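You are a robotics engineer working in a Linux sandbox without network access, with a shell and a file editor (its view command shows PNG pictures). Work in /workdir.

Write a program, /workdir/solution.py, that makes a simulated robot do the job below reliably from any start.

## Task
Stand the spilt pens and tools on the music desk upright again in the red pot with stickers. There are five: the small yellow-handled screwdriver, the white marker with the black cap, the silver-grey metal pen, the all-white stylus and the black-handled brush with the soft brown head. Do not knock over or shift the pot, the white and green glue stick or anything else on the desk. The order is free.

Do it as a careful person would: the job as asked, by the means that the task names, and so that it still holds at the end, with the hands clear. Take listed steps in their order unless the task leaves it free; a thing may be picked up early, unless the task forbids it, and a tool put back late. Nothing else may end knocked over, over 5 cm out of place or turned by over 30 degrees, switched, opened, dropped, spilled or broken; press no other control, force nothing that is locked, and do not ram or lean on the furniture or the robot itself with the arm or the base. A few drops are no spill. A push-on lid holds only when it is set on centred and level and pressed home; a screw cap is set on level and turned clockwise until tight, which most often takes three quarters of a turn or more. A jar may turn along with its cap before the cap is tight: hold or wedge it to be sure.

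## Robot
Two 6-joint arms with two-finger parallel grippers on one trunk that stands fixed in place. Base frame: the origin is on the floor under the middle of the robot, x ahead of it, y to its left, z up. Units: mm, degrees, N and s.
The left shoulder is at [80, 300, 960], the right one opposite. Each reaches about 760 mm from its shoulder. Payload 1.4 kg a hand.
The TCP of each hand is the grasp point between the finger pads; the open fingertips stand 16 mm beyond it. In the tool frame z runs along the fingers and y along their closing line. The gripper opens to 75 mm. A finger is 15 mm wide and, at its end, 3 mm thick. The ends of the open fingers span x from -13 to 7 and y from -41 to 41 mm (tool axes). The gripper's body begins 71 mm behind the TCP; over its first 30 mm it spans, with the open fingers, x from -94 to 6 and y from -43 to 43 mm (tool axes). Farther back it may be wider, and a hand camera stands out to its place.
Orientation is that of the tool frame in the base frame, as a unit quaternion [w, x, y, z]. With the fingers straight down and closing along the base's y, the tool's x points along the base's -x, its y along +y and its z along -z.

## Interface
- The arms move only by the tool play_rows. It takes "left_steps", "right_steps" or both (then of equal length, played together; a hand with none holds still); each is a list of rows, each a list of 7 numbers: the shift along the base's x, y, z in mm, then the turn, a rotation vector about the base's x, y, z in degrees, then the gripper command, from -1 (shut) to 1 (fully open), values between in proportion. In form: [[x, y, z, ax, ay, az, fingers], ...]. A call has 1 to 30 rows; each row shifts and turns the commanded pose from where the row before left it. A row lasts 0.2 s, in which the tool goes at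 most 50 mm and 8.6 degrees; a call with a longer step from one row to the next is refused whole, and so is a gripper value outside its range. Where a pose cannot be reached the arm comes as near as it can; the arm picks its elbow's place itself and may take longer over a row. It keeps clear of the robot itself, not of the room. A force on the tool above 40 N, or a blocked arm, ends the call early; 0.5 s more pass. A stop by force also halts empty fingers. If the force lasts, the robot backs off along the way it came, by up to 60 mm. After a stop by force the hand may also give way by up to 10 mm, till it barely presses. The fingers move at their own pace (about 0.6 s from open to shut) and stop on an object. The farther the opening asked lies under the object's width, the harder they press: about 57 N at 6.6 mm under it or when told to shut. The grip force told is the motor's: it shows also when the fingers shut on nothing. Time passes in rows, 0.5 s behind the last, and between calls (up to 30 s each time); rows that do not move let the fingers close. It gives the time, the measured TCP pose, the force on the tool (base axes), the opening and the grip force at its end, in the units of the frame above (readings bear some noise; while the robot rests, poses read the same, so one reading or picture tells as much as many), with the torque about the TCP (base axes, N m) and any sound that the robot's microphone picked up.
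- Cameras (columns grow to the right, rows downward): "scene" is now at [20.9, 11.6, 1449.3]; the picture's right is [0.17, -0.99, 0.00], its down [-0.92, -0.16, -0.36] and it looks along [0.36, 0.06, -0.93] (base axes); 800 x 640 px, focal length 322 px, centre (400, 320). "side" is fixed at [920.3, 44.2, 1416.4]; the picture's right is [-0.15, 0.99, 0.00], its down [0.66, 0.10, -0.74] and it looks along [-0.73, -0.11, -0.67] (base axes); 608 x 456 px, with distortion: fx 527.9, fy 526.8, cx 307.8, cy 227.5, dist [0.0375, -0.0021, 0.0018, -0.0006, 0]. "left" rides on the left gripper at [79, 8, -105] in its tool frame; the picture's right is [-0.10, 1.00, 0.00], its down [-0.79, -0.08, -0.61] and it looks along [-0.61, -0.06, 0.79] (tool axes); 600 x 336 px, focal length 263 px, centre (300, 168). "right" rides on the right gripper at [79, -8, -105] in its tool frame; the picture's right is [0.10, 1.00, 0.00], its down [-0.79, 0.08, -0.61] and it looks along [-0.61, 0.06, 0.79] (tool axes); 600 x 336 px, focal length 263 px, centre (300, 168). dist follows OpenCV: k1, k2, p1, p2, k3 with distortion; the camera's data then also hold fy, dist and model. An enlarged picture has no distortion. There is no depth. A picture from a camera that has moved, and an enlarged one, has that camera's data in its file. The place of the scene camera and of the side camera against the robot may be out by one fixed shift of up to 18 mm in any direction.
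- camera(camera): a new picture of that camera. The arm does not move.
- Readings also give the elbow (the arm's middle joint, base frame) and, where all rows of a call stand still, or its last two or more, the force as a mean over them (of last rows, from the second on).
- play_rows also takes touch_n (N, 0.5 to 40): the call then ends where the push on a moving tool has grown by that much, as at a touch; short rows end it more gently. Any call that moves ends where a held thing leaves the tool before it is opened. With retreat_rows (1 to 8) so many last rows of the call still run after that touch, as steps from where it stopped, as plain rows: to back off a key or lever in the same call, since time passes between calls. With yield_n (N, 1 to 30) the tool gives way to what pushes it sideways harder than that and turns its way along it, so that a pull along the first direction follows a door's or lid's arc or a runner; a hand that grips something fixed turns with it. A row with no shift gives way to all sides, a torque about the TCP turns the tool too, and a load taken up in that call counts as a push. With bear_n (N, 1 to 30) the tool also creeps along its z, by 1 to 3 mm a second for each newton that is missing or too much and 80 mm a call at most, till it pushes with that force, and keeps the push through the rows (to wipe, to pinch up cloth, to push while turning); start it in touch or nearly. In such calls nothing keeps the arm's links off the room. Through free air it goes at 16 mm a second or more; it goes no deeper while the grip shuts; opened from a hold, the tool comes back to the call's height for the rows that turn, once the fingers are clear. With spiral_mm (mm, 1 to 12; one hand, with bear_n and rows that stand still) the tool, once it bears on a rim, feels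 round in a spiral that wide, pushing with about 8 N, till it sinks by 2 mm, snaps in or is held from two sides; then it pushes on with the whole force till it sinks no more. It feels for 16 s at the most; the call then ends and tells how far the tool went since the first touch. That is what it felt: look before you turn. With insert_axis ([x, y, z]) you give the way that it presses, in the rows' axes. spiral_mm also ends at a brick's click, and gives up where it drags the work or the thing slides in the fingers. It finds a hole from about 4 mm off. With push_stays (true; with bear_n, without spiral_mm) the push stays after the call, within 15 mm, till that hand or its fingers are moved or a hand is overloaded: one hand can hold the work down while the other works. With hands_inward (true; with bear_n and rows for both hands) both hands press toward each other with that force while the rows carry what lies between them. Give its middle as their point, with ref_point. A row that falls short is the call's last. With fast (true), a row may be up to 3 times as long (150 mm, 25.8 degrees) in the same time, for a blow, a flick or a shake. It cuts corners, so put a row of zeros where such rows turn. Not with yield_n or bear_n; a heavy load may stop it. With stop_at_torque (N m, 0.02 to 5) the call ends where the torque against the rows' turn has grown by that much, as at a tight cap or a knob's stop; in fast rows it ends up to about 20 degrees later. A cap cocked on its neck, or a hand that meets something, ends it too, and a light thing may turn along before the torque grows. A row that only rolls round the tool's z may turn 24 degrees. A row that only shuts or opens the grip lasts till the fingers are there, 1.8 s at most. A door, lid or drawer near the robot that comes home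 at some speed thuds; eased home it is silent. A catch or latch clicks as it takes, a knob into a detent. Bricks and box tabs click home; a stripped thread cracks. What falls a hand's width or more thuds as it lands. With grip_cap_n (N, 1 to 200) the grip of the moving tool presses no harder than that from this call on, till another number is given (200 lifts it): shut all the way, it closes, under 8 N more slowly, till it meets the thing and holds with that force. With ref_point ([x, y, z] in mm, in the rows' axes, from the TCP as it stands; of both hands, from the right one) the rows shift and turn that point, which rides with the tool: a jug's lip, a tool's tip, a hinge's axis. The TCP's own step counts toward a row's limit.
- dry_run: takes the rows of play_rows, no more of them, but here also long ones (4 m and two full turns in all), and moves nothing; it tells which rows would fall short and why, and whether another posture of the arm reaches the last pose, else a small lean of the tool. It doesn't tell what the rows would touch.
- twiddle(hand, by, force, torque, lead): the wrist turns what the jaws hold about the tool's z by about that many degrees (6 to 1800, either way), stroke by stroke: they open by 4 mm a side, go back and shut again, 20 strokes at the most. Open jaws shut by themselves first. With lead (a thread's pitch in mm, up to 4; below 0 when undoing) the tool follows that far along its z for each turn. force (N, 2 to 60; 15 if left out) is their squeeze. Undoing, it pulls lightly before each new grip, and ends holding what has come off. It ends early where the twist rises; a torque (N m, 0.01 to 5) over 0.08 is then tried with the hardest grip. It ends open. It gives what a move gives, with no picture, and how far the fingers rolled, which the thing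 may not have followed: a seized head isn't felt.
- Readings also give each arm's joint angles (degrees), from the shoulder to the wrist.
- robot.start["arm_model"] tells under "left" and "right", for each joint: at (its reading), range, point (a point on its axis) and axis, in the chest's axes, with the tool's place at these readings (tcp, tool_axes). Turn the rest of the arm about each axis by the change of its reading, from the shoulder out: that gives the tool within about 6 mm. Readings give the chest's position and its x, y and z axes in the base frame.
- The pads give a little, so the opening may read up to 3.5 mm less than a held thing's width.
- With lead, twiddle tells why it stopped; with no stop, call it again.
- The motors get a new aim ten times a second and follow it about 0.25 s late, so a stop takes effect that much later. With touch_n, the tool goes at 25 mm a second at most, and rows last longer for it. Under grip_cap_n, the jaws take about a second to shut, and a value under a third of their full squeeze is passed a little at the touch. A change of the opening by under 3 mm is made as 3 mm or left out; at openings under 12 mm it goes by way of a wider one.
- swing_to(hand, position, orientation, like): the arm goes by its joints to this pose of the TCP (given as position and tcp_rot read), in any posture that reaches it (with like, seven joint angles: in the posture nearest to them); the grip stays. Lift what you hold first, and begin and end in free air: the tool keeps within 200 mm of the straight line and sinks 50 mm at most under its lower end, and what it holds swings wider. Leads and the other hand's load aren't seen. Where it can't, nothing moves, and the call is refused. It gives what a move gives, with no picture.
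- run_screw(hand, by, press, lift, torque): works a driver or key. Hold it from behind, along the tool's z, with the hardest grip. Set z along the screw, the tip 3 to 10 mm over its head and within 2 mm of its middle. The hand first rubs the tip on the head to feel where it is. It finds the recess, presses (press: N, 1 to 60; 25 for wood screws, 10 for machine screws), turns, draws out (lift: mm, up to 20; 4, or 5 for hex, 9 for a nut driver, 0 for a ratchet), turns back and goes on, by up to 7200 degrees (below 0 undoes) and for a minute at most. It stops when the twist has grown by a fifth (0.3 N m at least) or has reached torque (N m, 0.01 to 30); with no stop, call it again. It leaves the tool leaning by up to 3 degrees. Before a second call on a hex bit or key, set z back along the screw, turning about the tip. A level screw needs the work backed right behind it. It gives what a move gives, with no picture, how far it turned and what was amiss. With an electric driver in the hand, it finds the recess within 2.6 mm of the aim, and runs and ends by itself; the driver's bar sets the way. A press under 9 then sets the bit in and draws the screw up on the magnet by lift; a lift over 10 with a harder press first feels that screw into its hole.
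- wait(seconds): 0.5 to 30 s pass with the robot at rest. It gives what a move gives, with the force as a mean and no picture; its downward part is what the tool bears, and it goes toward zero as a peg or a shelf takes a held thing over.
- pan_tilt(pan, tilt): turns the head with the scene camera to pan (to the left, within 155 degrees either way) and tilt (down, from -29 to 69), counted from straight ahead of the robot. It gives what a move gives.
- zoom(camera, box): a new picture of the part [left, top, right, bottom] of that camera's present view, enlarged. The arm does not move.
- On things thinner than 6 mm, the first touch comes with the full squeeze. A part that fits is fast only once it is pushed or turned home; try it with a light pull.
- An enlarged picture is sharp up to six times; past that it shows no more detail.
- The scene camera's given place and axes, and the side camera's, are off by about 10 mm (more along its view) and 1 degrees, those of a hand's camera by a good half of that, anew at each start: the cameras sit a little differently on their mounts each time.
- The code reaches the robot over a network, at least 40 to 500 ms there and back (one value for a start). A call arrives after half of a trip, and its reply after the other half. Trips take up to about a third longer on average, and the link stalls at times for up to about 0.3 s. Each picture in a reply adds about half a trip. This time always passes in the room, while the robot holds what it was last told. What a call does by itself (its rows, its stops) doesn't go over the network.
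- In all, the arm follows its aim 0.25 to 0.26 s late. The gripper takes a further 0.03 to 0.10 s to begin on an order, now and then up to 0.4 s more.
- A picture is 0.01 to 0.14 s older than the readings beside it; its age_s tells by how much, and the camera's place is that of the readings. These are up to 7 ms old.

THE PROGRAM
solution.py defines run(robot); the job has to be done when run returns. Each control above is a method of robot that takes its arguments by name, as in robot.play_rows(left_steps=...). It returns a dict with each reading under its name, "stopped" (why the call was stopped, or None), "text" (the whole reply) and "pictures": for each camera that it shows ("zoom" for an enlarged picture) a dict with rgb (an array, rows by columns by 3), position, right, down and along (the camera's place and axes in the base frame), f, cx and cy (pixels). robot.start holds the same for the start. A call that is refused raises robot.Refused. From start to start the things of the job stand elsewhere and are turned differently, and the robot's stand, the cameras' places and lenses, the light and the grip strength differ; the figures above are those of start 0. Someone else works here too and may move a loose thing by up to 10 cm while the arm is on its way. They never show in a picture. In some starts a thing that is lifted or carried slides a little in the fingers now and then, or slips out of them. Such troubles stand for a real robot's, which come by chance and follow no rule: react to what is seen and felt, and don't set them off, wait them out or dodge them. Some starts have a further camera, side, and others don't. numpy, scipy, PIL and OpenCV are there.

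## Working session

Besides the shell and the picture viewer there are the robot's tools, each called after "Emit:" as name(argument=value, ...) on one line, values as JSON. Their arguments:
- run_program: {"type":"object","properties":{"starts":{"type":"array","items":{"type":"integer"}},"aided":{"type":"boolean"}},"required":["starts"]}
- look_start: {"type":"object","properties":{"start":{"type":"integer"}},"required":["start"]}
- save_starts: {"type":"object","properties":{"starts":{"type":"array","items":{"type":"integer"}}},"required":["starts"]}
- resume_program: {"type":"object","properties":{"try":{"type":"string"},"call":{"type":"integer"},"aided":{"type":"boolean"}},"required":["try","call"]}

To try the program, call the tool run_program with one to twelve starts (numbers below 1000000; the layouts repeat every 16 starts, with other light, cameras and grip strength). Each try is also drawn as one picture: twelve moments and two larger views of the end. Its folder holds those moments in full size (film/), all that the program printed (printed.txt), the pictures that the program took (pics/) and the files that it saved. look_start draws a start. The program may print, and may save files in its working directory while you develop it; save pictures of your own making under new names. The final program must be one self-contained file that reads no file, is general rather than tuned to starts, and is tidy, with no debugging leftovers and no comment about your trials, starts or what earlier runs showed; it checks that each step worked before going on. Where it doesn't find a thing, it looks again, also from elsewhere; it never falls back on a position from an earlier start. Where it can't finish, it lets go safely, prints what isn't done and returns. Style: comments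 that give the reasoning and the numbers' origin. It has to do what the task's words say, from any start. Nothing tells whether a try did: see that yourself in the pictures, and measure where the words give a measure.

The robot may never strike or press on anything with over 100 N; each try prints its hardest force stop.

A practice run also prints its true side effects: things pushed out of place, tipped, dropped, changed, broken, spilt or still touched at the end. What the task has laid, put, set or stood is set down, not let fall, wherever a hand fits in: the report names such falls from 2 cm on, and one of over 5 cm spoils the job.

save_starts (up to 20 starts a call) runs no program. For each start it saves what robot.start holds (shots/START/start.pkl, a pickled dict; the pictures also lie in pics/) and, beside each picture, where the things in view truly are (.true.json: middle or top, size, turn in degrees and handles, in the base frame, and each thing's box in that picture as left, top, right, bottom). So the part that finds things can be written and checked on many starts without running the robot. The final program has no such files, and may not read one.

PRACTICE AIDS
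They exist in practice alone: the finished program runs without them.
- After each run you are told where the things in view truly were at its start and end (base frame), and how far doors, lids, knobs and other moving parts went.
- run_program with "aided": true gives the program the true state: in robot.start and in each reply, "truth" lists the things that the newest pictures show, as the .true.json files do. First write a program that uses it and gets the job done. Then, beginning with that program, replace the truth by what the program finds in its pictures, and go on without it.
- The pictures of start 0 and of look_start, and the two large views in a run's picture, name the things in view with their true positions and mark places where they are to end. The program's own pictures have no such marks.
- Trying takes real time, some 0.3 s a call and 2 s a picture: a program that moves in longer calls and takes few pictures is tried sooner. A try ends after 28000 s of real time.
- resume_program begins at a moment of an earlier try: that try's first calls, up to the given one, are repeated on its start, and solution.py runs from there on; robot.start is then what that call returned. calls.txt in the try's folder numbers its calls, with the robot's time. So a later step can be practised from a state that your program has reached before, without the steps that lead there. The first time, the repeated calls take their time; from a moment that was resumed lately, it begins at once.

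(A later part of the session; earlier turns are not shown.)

```bash
cd /workdir && cat parts/d_plan.py
```

```text
# --------------------------------------------------------------------------
# Planning
# --------------------------------------------------------------------------

PLATE_FRONT, PLATE_TOP = 135.0, 900.0       # the plate that the robot's shoulders stand on
FILLED_POT_TOP = POT_FLOOR_Z + 140.0        # how high the pens in it stand
HOVER = 70.0                                # over a grip: where the hand first looks at it
TIP_OVER_RIM = 45.0                         # of a carried thing; with its hand level, an arm may be 30 mm too low
# The robot keeps the middle of a gripper's body this far ahead of itself (from dry runs).
BODY_IN_TOOL, BODY_LEAST_X = np.array([-45.0, 0.0, -85.0]), 222.0

# A pen comes to rest with its lower end at the pot's wall, leaning across the middle.  Stood side by side along
# the near wall, all lean to the far side, and each leaves the way in free for the next.  From the pot's axis:
FOOT_PLACES = np.array([(-22, 0, 0), (-20, 12, 0), (-20, -12, 0), (-10, 21, 0), (-10, -21, 0)], float)
FAR_SIDE = np.array([22.0, 0.0, 0.0])
RELEASE = 12.0                              # by how much the fingers open in the pot

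# A pose has a slack of 1 with these margins; they cover the errors that are left after a look.
FIRM_MARGIN, LOOSE_MARGIN = 15.0, 4.0


class Desk:
    """The head camera's map: the pot, the things that lie about, and the room between all that stands there."""

    def __init__(self, view, in_pot, filled, earlier=None):
        self.view, self.filled = view, filled
        self.pot = find_pot(view)
        if self.pot is None:
            raise Setback("the pot is not in view")
        known = view.outline(pot_corners(self.pot, filled), 3)
        view.seen[known] = 0
        self.glue = find_glue(view)
        if self.glue is None and earlier is not None:
            self.glue = earlier.glue        # the things in the pot may have come to hide it
        if self.glue is not None:
            known |= view.outline(glue_corners(self.glue), 5)
        view.seen[known] = 0
        self.lying = find_lying(view, KINDS, unlikely=in_pot)
        for thing in self.lying:
            for centre, radius in zip(*thing.balls()):
                known |= view.outline(centre + ring(radius + 6.0, 0.0, np.arange(0, 360, 45)), 1)

        def on_map(image):
            return (view.sample(image.astype(np.float32), MAP_POINTS) > 0.5).astype(np.uint8)

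        def cleaned(mask):
            return cv2.morphologyEx(mask, cv2.MORPH_OPEN, np.ones((4, 4), np.uint8))

        def distance_to(mask):
            return CELL * cv2.distanceTransform(1 - mask, cv2.DIST_L2, 5)

        wood = cleaned(on_map(view.maps["wood"]))
        count, labels, stats, _ = cv2.connectedComponentsWithStats(wood, connectivity=4)
        wood = (labels == 1 + np.argmax(stats[1:, cv2.CC_STAT_AREA])).astype(np.uint8)
        self.beyond = self._beyond_edges(wood)
        # Whatever is neither wood, nor known, nor beyond the desk's edge is taken to stand on it.
        self.to_clutter = distance_to(cleaned((1 - wood) & (1 - on_map(known)) & (self.beyond < -4.0)))
        self.to_cover = distance_to(cleaned(1 - wood))

    def names(self):
        return {thing.kind.name for thing in self.lying}

    @staticmethod
    def _beyond_edges(wood):
        """For each cell, how far it lies beyond the desk's free edges, at its front and at its right."""
        hull = cv2.approxPolyDP(cv2.convexHull(np.argwhere(wood).astype(np.int32)), 4.0, True)[:, 0]
        corners = MAP_POINTS[hull[:, 0], hull[:, 1]]
        beyond = np.full(wood.shape, -1000.0, np.float32)
        for one, other in zip(corners, np.roll(corners, 1, axis=0)):
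            outward = unit(np.cross(other - one, UP))
            outward *= np.sign(outward @ (one - corners.mean(axis=0)))
            if np.linalg.norm(other - one) > 120.0 and outward @ level(-157.0) > 0.0:
                beyond = np.maximum(beyond, (MAP_POINTS - one) @ outward)
        return beyond

    @staticmethod
    def at(layer, points):
        """A map layer's values under some points."""
        rows = np.clip((points[..., 0] - MAP_X[0]) / CELL, 0, len(MAP_X) - 1).round().astype(int)
        columns = np.clip((points[..., 1] - MAP_Y[0]) / CELL, 0, len(MAP_Y) - 1).round().astype(int)
        return layer[rows, columns]

    def to_firm(self, points, pot_open=False):
        """Distances to what must not be touched.  With pot_open the pot counts as its wall alone."""
        def column(beside, top):
            above = points[..., 2] - top
            return np.hypot(np.maximum(beside, 0), np.maximum(above, 0)) + np.minimum(np.maximum(beside, above), 0)

        def from_axis(centre):
            return np.hypot(points[..., 0] - centre[0], points[..., 1] - centre[1])

        # The mouse and the keyboards are under 60 mm high; past them, 660 mm out, the shelves rise.
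        clutter_top = DESK_Z + 60.0 + 1.5 * np.maximum(from_axis((0, 0)) - 660.0, 0)
        gaps = [column(self.at(self.to_clutter, points), clutter_top), column(points[..., 0] - PLATE_FRONT, PLATE_TOP)]
        if pot_open:
            # To touch the rim from above does no harm, so it needs only half the margin.
            gaps.append(column(abs(from_axis(self.pot) - POT_RADIUS + 2.0) - 2.0, POT_RIM_Z) + FIRM_MARGIN / 2)
        else:
            gaps.append(column(from_axis(self.pot) - POT_RADIUS, POT_RIM_Z))
            if self.filled:
                gaps.append(column(from_axis(self.pot + FAR_SIDE) - POT_RADIUS + 4.0, FILLED_POT_TOP))
        if self.glue is not None:
            gaps.append(column(from_axis(self.glue) - GLUE_RADIUS - 5.0, DESK_Z + GLUE_HEIGHT))
        return np.min(gaps, axis=0)

    def to_loose(self, points, but):
        """Distances to the things that lie about, but for the kind given."""
        gaps = np.full(points.shape[:-1], 1000.0)
        for thing in self.lying:
            if but is None or thing.kind.name != but.name:
                along = np.clip((points - thing.foot) @ thing.axis, 0, thing.kind.length)
                radius = np.interp(along, *np.transpose([((a + b) / 2, d / 2) for a, b, d, _ in thing.kind.parts]))
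                gaps = np.minimum(gaps, np.linalg.norm(points - thing.at(along), axis=-1) - radius)
        return gaps

    def slack(self, arm, position, rotation, gap, kind, pot_open=False):
        """How well the arm, which is to hold this kind, can be at some poses: 1 or more with all margins kept."""
        joints, spare = arm.solve(position, rotation)
        slack = np.array(np.minimum(spare, ((position + rotation @ BODY_IN_TOOL)[..., 0] - BODY_LEAST_X) / FIRM_MARGIN))
        within = slack > 0
        centres, radii = arm.balls(joints[within], gap)
        points = centres - arm.map_shift
        over_desk = np.where(radii > 7.0, points[..., 2] - DESK_Z, np.inf)      # the fingers' ends may touch it
        firm = np.minimum(self.to_firm(points, pot_open), over_desk) - radii
        loose = self.to_loose(points, kind) - radii
        room = np.minimum(firm / FIRM_MARGIN, loose / LOOSE_MARGIN).min(axis=-1)
        slack[within] = np.minimum(slack[within], room)
        return slack


@dataclass(frozen=True)
class Grip:
    """A way to hold a lying thing, with the hand's camera toward its lower end."""
    arm: Arm
    flipped: bool       # whether the thing's top counts as its lower end
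    at: float           # from the lower end
    tilt: float         # of the fingers from straight down, toward the lower end
    roll: float         # about the thing's axis
    play: float         # between the thing and each finger as they come down
    skew: float = 0.0   # of the hand about the vertical, in a tight spot; the closing fingers turn the thing as far

    def girth(self, thing):
        """The fingers slope back over the next 20 mm, where the thing may be thicker."""
        return max(thing.kind.diameter(self.at), thing.kind.diameter(self.at + 20.0))

    def gap(self, thing):
        skew = np.radians(abs(self.skew))
        return min(self.girth(thing) / np.cos(skew) + 34.0 * np.tan(skew) + 2.0 * self.play, FULL_GAP)

    def square(self):
        return replace(self, skew=0.0)

    def facing(self, thing):
        return thing.reversed() if self.flipped else thing

    def pose(self, thing, height=0.0):
        """The TCP's pose for a thing (or many) that already faces the right way."""
        x = -level(thing.bearing + self.skew)
        upright = np.stack([x, np.cross(-UP, x), np.broadcast_to(-UP, x.shape)], axis=-1)
        rotation = upright @ turned((1, 0, 0), self.roll) @ turned((0, 1, 0), self.tilt)
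        point = thing.at(self.at) * (1, 1, 0) + (DESK_Z + 6.0 + height) * UP
        return point - rotation @ PAD_POINT, rotation

    def aside(self, thing):
        """How far the arm now is to one side of its pose for a thing."""
        return abs((self.pose(thing)[0] - self.arm.position) @ np.cross(UP, thing.axis))

    def load(self, thing):
        """The thing in the tool frame, once it is held."""
        position, rotation = self.square().pose(thing)
        return Thing(thing.kind, (thing.foot - position) @ rotation, thing.axis @ rotation)

    def merit(self, desk, thing):
        """The least slack on the way down (2 is plenty), less a little for a narrow gap or an odd angle."""
        thing = self.facing(thing).shifted(self.arm.map_shift)
        slack = np.min([desk.slack(self.arm, *self.pose(thing, height), self.gap(thing), thing.kind)
                        for height in (0.0, HOVER / 2, HOVER)], axis=0)
        if self.skew:
            centres, radii = thing.balls()
            swept = np.array([(centres - thing.at(self.at)) @ turned(UP, share * self.skew).T for share in (0.5, 1.0)])
            swept += thing.at(self.at) - self.arm.map_shift
            slack = min(slack, (np.minimum(desk.to_firm(swept), desk.to_loose(swept, thing.kind)) - radii).min() / 8.0)
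        oddness = abs(self.tilt - 12.0) / 100 + abs(self.roll) / 60 + (10.0 - self.play) / 25 + abs(self.skew) / 150
        return soft_limit(slack) - oddness


@dataclass(frozen=True)
class Standing:
    """A way to hold a thing in the pot."""
    place: int          # among FOOT_PLACES
    azimuth: float      # where the fingers point
    lean: float         # of the thing's top, toward the far side
    drop: float         # of its lower end to the pot's floor, since a tip that presses on it drags the pot along

    @property
    def axis(self):
        return unit(UP + np.tan(np.radians(self.lean)) * unit(FAR_SIDE - FOOT_PLACES[self.place]))

    @property
    def way(self):
        """The lower end's line, for each mm of height.  It is steeper: through the mouth's middle, clear of the others' tops."""
        return UP + np.tan(np.radians(8.0)) * unit(FAR_SIDE - FOOT_PLACES[self.place])

    def rotation(self, load):
        def frame(axis, ahead):
            sideways = unit(np.cross(axis, ahead))
            return np.stack([axis, sideways, np.cross(axis, sideways)], axis=-1)

        return frame(self.axis, level(self.azimuth)) @ frame(load.axis, np.array([0.0, 0.0, 1.0])).T

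    def foot(self, over_rim=None):
        """The thing's lower end from the middle of the rim: at the last, or at some height on its way there."""
        foot = FOOT_PLACES[self.place] + (POT_FLOOR_Z + self.drop - POT_RIM_Z) * UP
        return foot if over_rim is None else foot + (over_rim - foot[2]) * self.way


def soft_limit(slack):
    """Slack counts in full up to 1, and by a third from there to 2.5."""
    return np.minimum(slack, 1.0) + np.clip(slack - 1.0, 0.0, 1.5) / 3


def best_standing(desk, arm, load, count):
    """The best way for an arm to stand its load in the pot after count others, and its merit."""
    options = [Standing(count, *values) for values in product(range(-90, 91, 10), (9.0, 14.0, 19.0), (6.0, 11.0))]
    rotations = np.array([option.rotation(load) for option in options])
    rim = desk.pot + POT_RIM_Z * UP + arm.map_shift
    positions, raised = (rim + [option.foot(height) for option in options] - rotations @ load.foot
                         for height in (None, TIP_OVER_RIM))
    gap = load.kind.diameter(load.kind.grip) + RELEASE
    slack = np.min([desk.slack(arm, where, rotations, gap, load.kind, pot_open=True)
                    for where in (positions, (positions + raised) / 2, raised)], axis=0)
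    # The head must see the thing's lower half past the arm.
    centres, radii = arm.balls(arm.solve(raised, rotations)[0], 10.0)
    eye = desk.view.origin + arm.map_shift
    sights = unit(raised + np.array([rotations @ load.at(s) for s in (0.0, 30.0, 60.0)]) - eye)[:, :, None]
    in_sight = (np.linalg.norm(np.cross(centres - eye, sights), axis=-1) - radii).min(axis=(0, 2)) / 12.0
    merits = soft_limit(np.minimum(slack, in_sight)) - [abs(o.lean - 13.0) / 40 + (o.drop - 6.0) / 40 + abs(o.azimuth) / 600
                                                        for o in options]
    return options[np.argmax(merits)], merits.max()


def pot_grips(desk, arms, thing, count):
    """The grips at a thing's upper end from which it can be stood in the pot, each with that step's merit."""
    grips = []
    for arm, tilt in product(arms, (-10.0, 0.0, 10.0, 20.0)):
        grip = Grip(arm, False, thing.kind.grip, tilt, 0.0, 10.0)
        merit = best_standing(desk, arm, grip.load(thing), count)[1]
        if merit > 0:
            grips += [(replace(grip, flipped=flipped, roll=roll, play=play), merit) for flipped, roll, play in
                      product((False, True)[:1 + thing.kind.either_way], (0.0, -8.0, 8.0), (10.0, 6.0))]
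    return grips


def joint_merit(*merits):
    """The worst step counts most."""
    return 0.75 * np.min(merits, axis=0) + 0.25 * np.mean(merits, axis=0)


def shunned(grip, thing, failed):
    """What a grip loses in merit because ones much like it have failed.  Those are (arm, point, axis) each."""
    thing = grip.facing(thing)
    return 0.3 * sum(arm is grip.arm and np.linalg.norm(point - thing.at(grip.at)) < 20.0 and axis @ thing.axis > 0.7
                     for arm, point, axis in failed)


def plan_direct(desk, arms, thing, count, failed):
    """The best grip to take a thing straight to the pot, no place to lay it first, and the merit."""
    rated = [(grip, grip.merit(desk, thing), merit) for grip, merit in pot_grips(desk, arms, thing, count)]
    plans = [(grip, None, joint_merit(first, then) - shunned(grip, thing, failed)) for grip, first, then in rated if first > 0]
    return max(plans, key=lambda plan: plan[2], default=(None, None, -np.inf))


def free_places(desk, thing):
    """Many places (as one Thing) where a thing could lie on bare wood, and the room round each."""
    options = grid(np.arange(240, 620, 20), np.arange(-200, 240, 20), np.arange(0, 360, 15))
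    axes = level(options[:, 2])
    feet = np.c_[options[:, :2], np.full(len(options), thing.foot[2])] - axes * thing.kind.length / 2
    room = np.min([np.minimum(desk.at(desk.to_cover, feet + s * axes), desk.to_firm(feet + s * axes))
                   - thing.kind.diameter(s) / 2 for s in np.linspace(0, thing.kind.length, 9)], axis=0)
    best = np.argsort(-room)[:1500]
    best = best[room[best] > 8.0]
    return Thing(thing.kind, feet[best], axes[best]), room[best]


def plan_move(desk, arms, thing, count, failed):
    """The best grip, and place, to lay a thing down where it can be taken to the pot; and their merit."""
    places, room = free_places(desk, thing)
    onward = [(grip, merit) for grip, merit in pot_grips(desk, arms, thing, count) if grip.roll == 0 and grip.play > 8]
    if len(room) == 0 or not onward:
        return None, None, -np.inf
    then = np.max([np.minimum(grip.merit(desk, places), merit) for grip, merit in onward], axis=0)
    then = np.minimum(then, soft_limit(room / 22.0))
    best = np.argsort(-then)[:300]
    places, then = Thing(thing.kind, places.foot[best], places.axis[best]), then[best]
    length = thing.kind.length
    holds = [s for s in np.arange(22.0, length - 11.0, 12.0)
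             if thing.kind.diameter(s - 6.0) > 8.5 and thing.kind.diameter(s + 6.0) < 20.0]
    stances = [*product((0.0, -8.0, 8.0), (10.0, 6.0), (0.0,)), *product((0.0,), (9.0,), (-45.0, -25.0, 25.0, 45.0))]
    grips = [Grip(arm, flipped, length - at if flipped else at, tilt, *stance) for arm, flipped, at, tilt, stance in
             product(arms, (False, True), holds, (-25.0, -10.0, 0.0, 10.0, 20.0), stances)]
    # A grip near the middle keeps the thing level.
    first = np.array([grip.merit(desk, thing) - abs(grip.at - length / 2) / 600 for grip in grips])
    losses = np.array([shunned(grip, thing, failed) for grip in grips])
    plans = [(None, None, -np.inf)]
    for arm, flipped in product(arms, (False, True)):
        for n in [n for n in np.argsort(losses - first) if grips[n].arm is arm and grips[n].flipped == flipped][:4]:
            steps = np.full(len(then), first[n]), grips[n].square().merit(desk, places), then
            merits = joint_merit(*steps) - np.linalg.norm(places.middle - thing.middle, axis=1) / 3000 - losses[n]
            merits[np.min(steps, axis=0) < 0] = -np.inf
            best = np.argmax(merits)
            plans.append((grips[n], Thing(thing.kind, places.foot[best], places.axis[best]), merits[best]))
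    return max(plans, key=lambda plan: plan[2])


def plan_path(desk, arm, goal):
    """Joint waypoints from where the arm is to a goal, by way of two points in between.

    The two are found by drawing many at random, ever closer round the best so
    far.  A path costs by its length and by how near it comes to anything.  As
    the pot may be moved meanwhile, a hand rises over its height before it goes
    far; but a load, in case it slips, no higher than its way's higher end.
    """
    shares = np.linspace(0, 1, 8, endpoint=False)[:, None]
    kind = None if arm.load is None else arm.load.kind

    def paths(vias):
        stops = [np.broadcast_to(arm.joints, vias[:, 0].shape), vias[:, 0], vias[:, 1],
                 np.broadcast_to(goal, vias[:, 0].shape)]
        legs = [a[:, None] + shares * (b - a)[:, None] for a, b in zip(stops, stops[1:])]
        return np.concatenate(legs + [stops[-1][:, None]], axis=1)

    def lowest(centres, radii):
        return (centres[..., 2] - radii).min(axis=-1)

    ends = np.array([arm.joints, goal])
    cruise = (FILLED_POT_TOP if desk.filled else POT_RIM_Z) + 20.0
    if arm.load is not None:
        cruise = min(cruise, lowest(*arm.balls(ends, arm.gap, arm.load)).max())

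    def judge(joints):
        centres, radii = arm.balls(joints, max(arm.gap, arm.opening), arm.load)
        points = centres - arm.map_shift
        room = (np.min([desk.to_firm(points), desk.to_loose(points, kind), points[..., 2] - DESK_Z], axis=0)
                - radii).min(axis=-1)
        position, rotation = arm.chain(joints)[:2]
        room = np.minimum(room, (position + rotation @ BODY_IN_TOOL)[..., 0] - BODY_LEAST_X + 10.0)
        near = np.maximum(45.0 - room, 0.0) ** 2 / 40
        if arm.load is not None:
            middle = position + rotation @ arm.load.middle - arm.map_shift
            near += np.maximum(desk.at(desk.beyond, middle) + 50.0, 0) / 10 + (middle[..., 2] - DESK_Z) / 200
        low = np.maximum(cruise - lowest(centres, radii), 0.0) / 8
        steps = np.linalg.norm(np.diff(centres, axis=1), axis=-1).max(axis=-1)
        across = np.linalg.norm(np.diff(position[..., :2], axis=1), axis=-1)
        near, low = ((v[:, 1:] + v[:, :-1]) / 2 for v in (near, low))
        return (steps * (1.0 + near) + steps ** 2 / 60 + across * low).sum(axis=1), room

    random = np.random.default_rng(0)
    positions, rotations = arm.chain(ends)[:2]
    rises = np.maximum(cruise - lowest(*arm.balls(ends, arm.gap, arm.load)), 0.0)
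    seeds = np.array([np.linspace(*ends, 4)[1:3], arm.solve(positions + rises[:, None] * UP, rotations)[0]])
    for spread in (14.0, 10.0, 6.0, 4.0, 2.0):
        vias = seeds + spread * random.normal(size=(90 // len(seeds), *seeds.shape)) * (0.7, 0.7, 1.0, 1.2, 1.0, 1.0)
        vias = np.clip(np.concatenate([*vias, seeds]), JOINT_LOW + JOINT_MARGIN, JOINT_HIGH - JOINT_MARGIN)
        costs, room = judge(paths(vias))
        seeds, room = vias[[np.argmin(costs)]], room[np.argmin(costs)]
    if room.min() < min(10.0, room[0] - 3.0, room[-1] - 3.0):
        raise Setback(f"the {arm.side} arm has no free way")
    return paths(seeds)[0, 2::2]
```

```bash
cd /workdir && cat parts/e_job.py && cat parts/z_dev.py
```

```text
# --------------------------------------------------------------------------
# The job
# --------------------------------------------------------------------------

HEAD_PAN, HEAD_TILT = 0.0, 58.0     # puts the work space in the middle of the head's picture
LOOK_Z = POT_RIM_Z + 50.0           # of the TCP for a first look: over all things, however the map errs
GOOD_ENOUGH = 0.55                  # a plan's merit: some 8 mm from what stands, 2 mm from what lies
TOUCH_DOWN = np.arange(4.0, -25.0, -4.0)     # heights over the desk, as read, at which to feel for it
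LOOK_OVER_RIM = 45.0                # of the fingers, where their camera is about level with the rim
LEAST_ADDED = 150.0                 # mm2; a pen shows some 700 in the pot's mouth
MAX_STEPS = 20
# The short screwdriver is best put in first and the brush, whose head is in the way, last.
TURNS = (("screwdriver",), ("marker", "metal pen", "stylus"), ("brush",))


def note(*args, **kwargs):
    pass


class Job:
    def __init__(self, robot):
        self.robot = robot
        self.arms = [Arm(robot, "right"), Arm(robot, "left")]
        self.bearings = {}          # for each arm that has got them: its first map_shift
        self.in_pot = set()         # names
        self.failed = []            # the grips that led to a setback
        self.desk = None
        self.pot_spot = None        # the middle of the pot's close-ups
        self.pot_before = None      # the close-up of the last survey
        robot.pan_tilt(pan=HEAD_PAN, tilt=HEAD_TILT)
        self.wide = View(robot.camera(camera="scene")["pictures"]["scene"])

    # ---- looking from the head ----

    def enlarged(self, corners, wood=None):
        """A view from the head that just takes in the given points."""
        pixels = self.wide.pixels(corners)
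        box = [int(v) for v in (*pixels.min(axis=0), *pixels.max(axis=0))]
        return View(self.robot.zoom(camera="scene", box=box)["pictures"]["zoom"], wood)

    def pot_view(self):
        """The pot, and the room over it for a thing that is held there."""
        around = np.arange(0, 360, 90)
        corners = [ring(90.0, POT_RIM_Z, around), ring(70.0, POT_RIM_Z + 120.0, around), ring(70.0, DESK_Z, around)]
        return self.enlarged(self.pot_spot + np.concatenate(corners), self.desk.view.wood)

    def pot_in(self, view):
        """The pot's axis in a close-up, which must bear out the map."""
        pot = find_pot(view, self.desk.pot)
        if pot is None or np.linalg.norm(pot - self.desk.pot) > 12.0:
            raise Setback("the pot is not where it was")
        return pot

    def survey(self, handled=None):
        """Map the desk, with both arms at home, and see whether the thing last handled is now in the pot."""
        earlier, view = self.desk, self.enlarged(grid((170.0, 760.0), (-230.0, 300.0), (DESK_Z,)))
        self.desk = Desk(view, self.in_pot, bool(self.in_pot) or handled is not None, earlier)
        note("survey", desk=self.desk)
        if self.pot_spot is None or np.linalg.norm(self.desk.pot - self.pot_spot) > 25.0:
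            self.pot_spot, self.pot_before = self.desk.pot, None
        before, self.pot_before = self.pot_before, self.pot_view()
        self.in_pot -= self.desk.names()
        gone = set() if handled is None else earlier.names() - self.desk.names()
        if gone:
            # If that thing still lies there, the fingers took its neighbour for it.
            name = handled.name if handled.name in gone else min(gone)
            self.in_pot.add(name)
            if before is not None and added_to_pot(self.pot_before, before, self.desk.pot) < LEAST_ADDED:
                self.in_pot.remove(name)

    # ---- moving ----

    def travel(self, arm, position, rotation):
        joints, spare = arm.solve(position, rotation)
        if spare < 0:
            raise Setback(f"the {arm.side} arm cannot reach {position.round()}")
        arm.follow(plan_path(self.desk, arm, joints), pace=30.0)

    def go_home(self, arm):
        arm.follow(plan_path(self.desk, arm, arm.home), pace=40.0)

    def lookouts(self, arm):
        """Poses well above the desk, the ways that the camera faces from them, and their slack."""
        options = grid(np.arange(300, 560, 20), np.arange(-160, 200, 20), np.arange(-80, 81, 20))
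        positions = np.c_[options[:, :2], np.full(len(options), LOOK_Z)]
        ahead = level(options[:, 2])
        rotations = np.stack([-ahead, np.cross(UP, ahead), np.broadcast_to(-UP, ahead.shape)], axis=-1)
        return positions, rotations, ahead, self.desk.slack(arm, positions, rotations, 0.0, None)

    def get_bearings(self, arm):
        """From well above the desk, learn how an arm's camera sits and how far the head's map is out for it."""
        desk = self.desk
        positions, rotations, ahead, slack = self.lookouts(arm)
        # The camera sees the desk 90 mm past the fingertips, and should find bare wood there.
        behind = positions + 90.0 * ahead
        merits = np.minimum(np.minimum(slack / 2, desk.at(desk.to_cover, behind) / 30), 1.0)
        for thing in desk.lying:
            off = np.linalg.norm((thing.middle - positions + 20.0 * ahead)[:, :2], axis=1)
            merits += 0.1 * ramp(off, 220.0, 60.0)
        arm.set_fingers(0.0)
        for _ in range(3):
            best = np.argmax(merits)
            merits[np.linalg.norm(behind - behind[best], axis=1) < 35.0] = -np.inf
            self.travel(arm, positions[best], rotations[best])
            arm.camera_shift = np.zeros(3)
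            view = arm.look()
            shift = find_camera_shift(view, arm.position, arm.rotation)
            note("bearings", arm=arm, view=view, shift=shift)
            if shift is None:
                continue
            view.origin = view.origin + arm.rotation @ shift
            map_shift = find_shift(view, desk.lying, arm.map_shift)
            if map_shift is not None:
                arm.camera_shift, arm.map_shift, self.bearings[arm] = shift, map_shift, map_shift
                return
        raise Setback(f"the {arm.side} hand's camera does not bear out the map")

    def orient(self):
        """Get the bearings of the arms that have none yet, best while all five things lie there to go by."""
        for arm in self.arms:
            if arm not in self.bearings:
                # The head's own error is the most of a map_shift, so one arm's tells roughly the other's.
                arm.map_shift = next(iter(self.bearings.values()), np.zeros(3))
                try:
                    self.get_bearings(arm)
                except Setback as trouble:
                    print(trouble)
                insist(lambda: self.go_home(arm))
                insist(self.survey)

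    def search(self):
        """Look with the hands for things that the head does not see: behind the pot, then over the whole desk."""
        desk = self.desk
        missing = [kind for kind in KINDS if kind.name not in self.in_pot]
        behind_pot = desk.pot + 90.0 * unit(desk.pot)
        for spot, arm in product((behind_pot, np.array([400.0, 40.0, 0.0])), self.arms):
            positions, rotations, ahead, slack = self.lookouts(arm)
            off = np.linalg.norm((positions + 30.0 * ahead - spot - arm.map_shift)[:, :2], axis=1)
            best = np.argmax(np.minimum(slack, 1.5) - off / 300)
            try:
                arm.set_fingers(FULL_GAP)
                self.travel(arm, positions[best], rotations[best])
                view = arm.look()
                desk.lying = [thing.shifted(-arm.map_shift) for thing in find_lying(view, missing, 0.55)]
                note("search", arm=arm, view=view, found=desk.lying)
            except Setback as trouble:
                print(trouble)
            insist(lambda: self.go_home(arm))
            if desk.lying:
                return

    # ---- taking and laying down ----

    def look_down(self, arm):
        """A view from a hand that is about to go down.  No red must show where the map has free room."""
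        view, desk = arm.look(), self.desk
        around = np.arange(0, 360, 30)
        pot = np.concatenate([ring(POT_RADIUS + 30.0, z, around) for z in (DESK_Z, POT_RIM_Z + 10.0)])
        red = view.maps["red"] * ~view.outline(desk.pot + arm.map_shift + pot, 1)
        stray = view.sample(red, MAP_POINTS + arm.map_shift)[(desk.to_clutter > 25.0) & (desk.beyond < 0)].sum() * CELL ** 2
        note("stray", stray=stray)
        if stray > 1000.0:      # mm2; the whole pot covers over 5000
            raise Setback("the pot is not where it was")
        return view

    def take(self, grip, mapped):
        """Steer the fingers onto a thing by the hand's camera, grip it and lift it."""
        arm = grip.arm
        thing = grip.facing(mapped).shifted(arm.map_shift)
        arm.set_fingers(grip.gap(thing))
        self.travel(arm, *grip.pose(thing, HOVER))
        view = self.look_down(arm)
        seen, score = fit_lying(view, thing, bar_pattern(thing.kind, grip.at - 85.0), grip.at, (28, 28, 9), (4, 2, 3))
        note("hover", arm=arm, view=view, thing=seen, guess=thing, score=score)
        if score < 0.4:
            raise Setback("it is not where it was")
        arm.map_shift = arm.map_shift + seen.at(grip.at) - thing.at(grip.at)
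        thing = seen
        # Sideways first, while the hand is still high.
        arm.line(*grip.pose(thing, HOVER - 15.0))
        for height in (30.0, 16.0, 16.0, 16.0):
            arm.line(*grip.pose(thing, height))
            thing = self.sight(grip, thing)
            if height < 20.0 and grip.aside(thing) < 0.4 * grip.play:
                break
        position, rotation = grip.pose(thing)
        if not arm.lower(position, rotation, TOUCH_DOWN) or arm.position[2] > position[2] + 22.0:
            raise Setback("the fingers do not meet the desk where it should be")
        desk_z = arm.position[2] - position[2]
        thing = self.sight(grip, thing.shifted(desk_z * UP))
        aside = grip.aside(thing)
        if grip.aside(thing) > grip.play + 1.5:
            raise Setback("a finger has come down on it")
        arm.set_fingers(0.0)
        note("gripped", arm=arm, desk_z=desk_z, aside=aside)
        # The pads give by up to 3.5 mm, and the brush tapers.
        if not 0.5 * thing.kind.diameter(grip.at) < arm.gap < grip.girth(thing) + 3.0:
            raise Setback("the fingers missed it")
        # The fingers have centred the thing and turned it parallel to them, but where they hold it is as seen.
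        at = (arm.position + arm.rotation @ PAD_POINT - thing.foot) @ thing.axis
        arm.load = replace(grip, at=at).load(thing.shifted(-desk_z * UP))
        arm.withdraw(HOVER * UP)
        note("lifted", arm=arm, at=at)
        if not arm.holds():
            raise Setback("it slipped out of the fingers")

    def sight(self, grip, thing):
        """Look again, from close by, at the stretch of a thing that is to be gripped."""
        view = grip.arm.look()
        pattern = bar_pattern(thing.kind, grip.at - 62.0, grip.at + 28.0, pitch=3.0)
        seen, score = fit_lying(view, thing, pattern, grip.at, (10, 7, 4), (2, 1, 2))
        note("sight", arm=grip.arm, view=view, thing=seen, guess=thing, score=score)
        if score < 0.35:
            raise Setback("it is no longer under the fingers")
        return seen

    def lay(self, grip, place, look=True):
        """Lay the load down on the desk."""
        arm = grip.arm
        place = grip.facing(place).shifted(arm.map_shift)
        self.travel(arm, *grip.pose(place, HOVER))
        if look:
            self.look_down(arm)
        arm.line(*grip.pose(place, 16.0))
        arm.lower(*grip.pose(place), TOUCH_DOWN)
        arm.set_fingers(grip.gap(place))
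        arm.load = None
        arm.withdraw(HOVER * UP)

    # ---- standing a thing in the pot ----

    def aim(self, arm, count):
        """Carry the load over the pot and steer its lower end by the head camera.

        Gives the way to stand it, and the middle of the rim in the arm's frame.
        """
        desk, shift = self.desk, arm.map_shift + arm.sag * UP
        at = float((PAD_POINT - arm.load.foot) @ arm.load.axis)
        standing = best_standing(desk, arm, arm.load, count)[0]
        rotation = standing.rotation(arm.load)
        over = desk.pot + POT_RIM_Z * UP + standing.foot(TIP_OVER_RIM)
        # It stops short at first: against the pot's empty inside the tip shows best.
        self.travel(arm, over + shift - 20.0 * level(0.0) - rotation @ arm.load.foot, rotation)
        sightings = []
        for _ in range(6):
            view = self.pot_view()
            pot = self.pot_in(view)
            mark_changes(view, self.pot_before)
            sightings.append((view, arm.held().shifted(-shift), arm.rotation[:, 1]))
            held, turn, score = find_held(sightings[-2:], at)
            note("over", arm=arm, view=view, thing=held, score=score, pot=pot, standing=standing, read=arm.held())
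            if score < 0.3 or not arm.holds():
                raise Setback("it is not seen over the pot")
            if abs(turn) > 8.0:     # more than the arm's own error: it has turned between the fingers
                axis = turned((0, 1, 0), turn) @ arm.load.axis
                arm.load = Thing(arm.load.kind, arm.load.at(at) - at * axis, axis)
                sightings = []
                standing = best_standing(desk, arm, arm.load, count)[0]
                rotation = standing.rotation(arm.load)
            rim = pot + POT_RIM_Z * UP + arm.held().foot - held.foot
            position = rim + standing.foot(TIP_OVER_RIM) - rotation @ arm.load.foot
            if np.linalg.norm(position - arm.position) < 10.0 and len(sightings) > 1:
                return standing, rim
            arm.line(position, rotation, pace=10.0)
        raise Setback("its lower end does not settle over the pot")

    def stand(self, arm):
        """Lower the load into the pot, and let go just over its floor."""
        desk = self.desk
        standing, rim = self.aim(arm, len(self.in_pot))
        sight = unit(desk.pot + (POT_RIM_Z + TIP_OVER_RIM) * UP - desk.view.origin)
        pot_axes, measured = np.eye(3), False

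        def goal(height=0.0):
            rotation = standing.rotation(arm.load)
            return rim + pot_axes @ standing.foot() + height * standing.way - rotation @ arm.load.foot, rotation

        def over_goal():
            return arm.position[2] - goal()[0][2]

        def sink(to):
            heights = np.linspace(over_goal(), to, max(int((over_goal() - to) / 9.0), 0) + 2)[1:]
            return arm.lower(*goal(), heights, standing.way)

        # Where its end lands on one of the others, it is drawn up and tried at another place.
        clear = POT_RIM_Z + 20.0 - POT_FLOOR_Z
        for allowed in (16.0, 16.0, 30.0, 30.0):
            arm.line(*goal(clear), pace=10.0)
            touched = False
            for over_rim in (LOOK_OVER_RIM, LOOK_OVER_RIM - 12.0):
                if measured or touched:
                    break
                touched = sink(rim[2] + over_rim - (goal()[0] + goal()[1] @ PAD_POINT)[2])
                if arm.position[2] < rim[2] + LOOK_OVER_RIM + 20.0:
                    found = find_rim(arm.look(at_desk=False), rim, arm.held().foot, sight)
                    if found is not None:
                        (rim, pot_axes), measured, touched = found, True, False
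                        note("inside", error=goal(over_goal())[0] - arm.position, over=over_goal(), sag=rim[2] - POT_RIM_Z, arm=arm)
                        # Sideways, head and hand each err by some 7 mm, so the mean of the two is better than either.
                        rim = rim - 0.5 * (goal(over_goal())[0] - arm.position)
                        arm.sag = rim[2] - POT_RIM_Z
                        arm.line(*goal(over_goal()), pace=6.0, pressing=True)
            # Without that measure, only a touch tells where the floor is.
            touched = touched or sink(0.0 if measured else -25.0)
            over_floor = over_goal() + standing.drop
            note("in", arm=arm, short=over_floor, place=standing.place, touched=touched, view=self.pot_view())
            if over_floor < allowed:
                break
            arm.line(*goal(clear), pace=10.0)
            standing = replace(standing, place=(standing.place + 3) % len(FOOT_PLACES))
        else:
            raise Setback("it does not go down to the pot's floor")
        if not measured:
            self.pot_in(self.pot_view())
        if not arm.holds():
            raise Setback("it slipped out of the fingers")
        arm.set_fingers(arm.gap + RELEASE)
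        arm.load = None
        desk.filled = True
        arm.withdraw(10.0 * UP - 5.0 * level(standing.azimuth))
        arm.withdraw(25.0 * UP - 45.0 * level(standing.azimuth))

    # ---- the order of things ----

    def choose(self):
        """The next thing, the grip for it, and where to lay it first (None: it goes straight to the pot)."""
        plans = []
        for names in TURNS:
            for planner, cost in ((plan_direct, 0.0), (plan_move, 0.15)):
                for thing in (thing for thing in self.desk.lying if thing.kind.name in names):
                    grip, place, merit = planner(self.desk, list(self.bearings), thing, len(self.in_pot), self.failed)
                    plans.append((merit - cost, thing, grip, place))
                note("plans", plans=[(t.kind.name, g, m) for m, t, g, _ in plans])
                merit, *best = max(plans, key=lambda plan: plan[0], default=(-np.inf,))
                if merit >= GOOD_ENOUGH:
                    note("choice", thing=best[0], grip=best[1], place=best[2], merit=merit)
                    return best
        if merit == -np.inf:
            raise Setback("no hand has room to take what is left")
        note("choice", thing=best[0], grip=best[1], place=best[2], merit=merit)
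        return best

    def step(self):
        """Bring one thing to the pot, or to a better place; after a setback, leave things safe."""
        thing, grip, place = self.choose()
        arm = grip.arm
        try:
            self.take(grip, thing)
            if place is None:
                self.stand(arm)
                self.in_pot.add(thing.kind.name)        # until the survey says otherwise
            else:
                self.lay(grip.square(), place)
        except Setback as trouble:
            print(f"{thing.kind.name}: {trouble}")
            note("setback", trouble=trouble, arm=arm)
            self.failed.append((arm, grip.facing(thing).at(grip.at), grip.facing(thing).axis))
            insist(lambda: self.back_off(grip, thing))
            arm.map_shift = self.bearings[arm]
        insist(lambda: self.go_home(arm))
        return thing.kind

    def back_off(self, grip, thing):
        """Get clear of the desk and the pot, and lay what is still held back where it came from."""
        arm = grip.arm
        arm.read(self.robot.wait(seconds=0.5))
        if arm.holds():
            held = arm.held().shifted(-arm.map_shift)
            if np.linalg.norm((held.foot - self.desk.pot)[:2]) < POT_RADIUS + 30.0 and held.axis[2] > 0.7:
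                arm.withdraw(max(POT_RIM_Z + TIP_OVER_RIM + arm.sag - held.foot[2], 0.0) * held.axis)
            self.lay(grip, thing, look=False)
        else:
            arm.load = None
            arm.set_fingers(grip.gap(grip.facing(thing)))
            arm.withdraw(max(DESK_Z + HOVER - arm.position[2], 0.0) * UP)

    def work(self):
        insist(self.survey)
        for _ in range(MAX_STEPS):
            if self.desk.lying:
                self.orient()
            if len(self.in_pot) < len(KINDS) and not self.desk.lying:
                self.search()
            if not self.desk.lying:
                return
            handled = self.step()
            insist(lambda: self.survey(handled))

    def let_go(self):
        """Set down where it is whatever is still held, and lift the hands clear."""
        for arm in self.arms:
            try:
                if arm.holds():
                    lowest = arm.held().balls()[0][:, 2].min()
                    arm.lower(arm.position, arm.rotation, np.arange(-8.0, DESK_Z - lowest - 30.0, -8.0))
                    arm.set_fingers(arm.gap + RELEASE)
                    arm.load = None
                arm.withdraw(max(LOOK_Z - arm.position[2], 0.0) * UP)
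            except (Setback, self.robot.Refused) as trouble:
                print(trouble)


def insist(action):
    """Try something up to three times."""
    for _ in range(2):
        try:
            return action()
        except Setback as trouble:
            print(trouble)
    return action()


def run(robot):
    job = Job(robot)
    try:
        job.work()
    except (Setback, robot.Refused) as trouble:
        print("Giving up:", trouble)
        job.let_go()
    left = [kind.name for kind in KINDS if kind.name not in job.in_pot]
    print("Not in the pot: " + ", ".join(left) if left else "All five stand in the pot.")


# ---- development logging (not part of the final program) ----
import pickle as _pk, time as _tm, traceback as _tb
np.set_printoptions(precision=1, suppress=True, linewidth=200)
_LOG = open("dev.txt", "w"); _N = [0]; _PICS = []; _LAST = {}
def _f(v):
    if isinstance(v, Arm): return f"{v.side[0]} p{v.position} gap{v.gap:.1f} ms{v.map_shift[:2]} q{v.joints.round()}"
    if isinstance(v, Thing): return f"<{v.kind.name[:5]} foot{v.foot} b{v.bearing:.1f} z{v.axis[2]:.2f}>"
    if isinstance(v, Grip): return f"<{v.arm.side[0]} f{int(v.flipped)} at{v.at:.0f} a{v.tilt:.0f} r{v.roll:.0f} p{v.play:.0f}>"
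    if isinstance(v, Desk): return f"pot{v.pot[:2]} glue{v.glue} " + " ".join(f"{t.kind.name[:5]}{t.middle[:2].round()}b{t.bearing:.0f}({bar_agreement(v.view, bar_pattern(t.kind), t.foot[None], t.axis[None])[0]:.2f})" for t in v.lying)
    if isinstance(v, (list, tuple)): return "[" + ", ".join(_f(x) for x in v) + "]"
    if isinstance(v, (float, np.floating)): return f"{v:.2f}"
    return str(v)
def _draw(view, things, pot=None):
    im = np.ascontiguousarray(np.clip(view.rgb, 0, 255).astype(np.uint8)[..., ::-1])
    im[view.seen < 0.5] //= 2
    for t, col in things:
        sw = unit(np.cross(t.axis, t.foot - view.origin))
        for a, b, d, _ in t.kind.parts:
            p = view.pixels([t.at(a) - sw * d / 2, t.at(a) + sw * d / 2, t.at(b) + sw * d / 2, t.at(b) - sw * d / 2])
            cv2.polylines(im, [(p * 8).round().astype(np.int32)], True, col, 1, cv2.LINE_AA, 3)
        cv2.circle(im, tuple(view.pixels(t.foot).round().astype(int).tolist()), 2, (0, 0, 255), -1)
    if pot is not None:
        cv2.polylines(im, [(view.pixels(pot + ring(44, 860, np.arange(0, 360, 10))) * 8).round().astype(np.int32)], True, (255, 255, 0), 1, cv2.LINE_AA, 3)
    return im
def note(tag, **kw):
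    if tag == "lying": kw = dict(c=[f"{t.kind.name[:3]}{t.middle[:2].round()}{s:.2f}" for t, s in sorted(kw["candidates"], key=lambda c: -c[1])[:9]])
    view = kw.pop("view", None); name = ""; case = kw.pop("case", None)
    if view is not None and _PICS: _PICS[-1].update(tag=tag, origin=view.origin, wood=view.wood, case=case)
    if "desk" in kw: view = kw["desk"].view
    if view is not None:
        _N[0] += 1; name = f"d{_N[0]:03d}_{tag}.jpg"
        things = [(t, (255, 0, 255)) for t in (kw["desk"].lying if "desk" in kw else [kw["thing"]] if kw.get("thing") else [])]
        im = _draw(view, things, kw["desk"].pot if "desk" in kw else kw.get("pot"))
        if "rim" in kw:
            c, T = kw.pop("rim")
            for r, z in ((44, 0), (42.5, -40)): cv2.polylines(im, [(view.pixels(c + ring(r, z, np.arange(0, 360, 10)) @ T.T) * 8).round().astype(np.int32)], True, (255, 255, 0), 1, cv2.LINE_AA, 3)
        cv2.imwrite(name, im)
    print(f"#{_LAST.get('n',0)} t{_LAST.get('t',0):.0f}", tag, name[:4], " ".join(f"{k}={_f(v)}" for k, v in kw.items()), file=_LOG, flush=True)
class _Spy:
    def __init__(s, r): s.r = r; s.start = r.start; s.Refused = r.Refused; _LAST["n"] = 0
    def __getattr__(s, name):
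        def call(**kw):
            rep = getattr(s.r, name)(**kw); _LAST["n"] += 1; _LAST["t"] = rep.get("time_s", _LAST.get("t", 0)) or 0
            if "right_position" in rep: _LAST["read"] = {k: v for k, v in rep.items() if k not in ("pictures", "text", "truth")}
            for cam, p in (rep.get("pictures") or {}).items():
                q = dict(p); q["rgb"] = cv2.imencode(".png", p["rgb"])[1]
                _PICS.append(dict(n=_LAST["n"], cam=kw.get("camera"), pic=q, read=_LAST.get("read"), truth=rep.get("truth")))
            if rep.get("truth") and name in ("zoom", "camera"):
                names = ("pen pot", "make-up brush", "small screwdriver", "fine marker", "steel pen", "stylus")
                pot = _LAST["pot"] = next((t["centre"] for t in rep["truth"] if t["name"] == "pen pot"), _LAST.get("pot", [0, 0, 0]))
                up = [f"POT {pot[0]:.0f},{pot[1]:.0f}" if t["name"] == "pen pot" else f"{t['name'].split()[-1][:5]} {t['centre'][0]-pot[0]:.0f},{t['centre'][1]-pot[1]:.0f} t{min(t['tilt'],180-t['tilt']) if 'brush' not in t['name'] else 90-t['tilt']} f{t['foot_top_z'][0]:.0f}" for t in rep["truth"] if t["name"] in names and t["centre"][2] > 790 and np.abs(np.subtract(_LAST.get(t["name"], [0, 0, 0]), t["centre"])).max() > (0 if t["name"] == "pen pot" else 1.5)]
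                _LAST.update({t["name"]: t.get("centre") for t in rep["truth"]})
                if up: print("  TRUE", "; ".join(up), file=_LOG, flush=True)
            if rep.get("stopped") or "sound" in str(rep.get("text", "")).lower(): print("  !!", name, rep.get("stopped"), [l for l in str(rep.get("text")).splitlines() if "sound" in l.lower()], file=_LOG, flush=True)
            return rep
        return call
_run = run
def run(robot):
    try: _run(_Spy(robot))
    except Exception:
        _tb.print_exc(file=_LOG); print(_tb.format_exc()[-400:])
    finally:
        _LOG.flush(); _pk.dump(_PICS, open("pics.pkl", "wb"))
```

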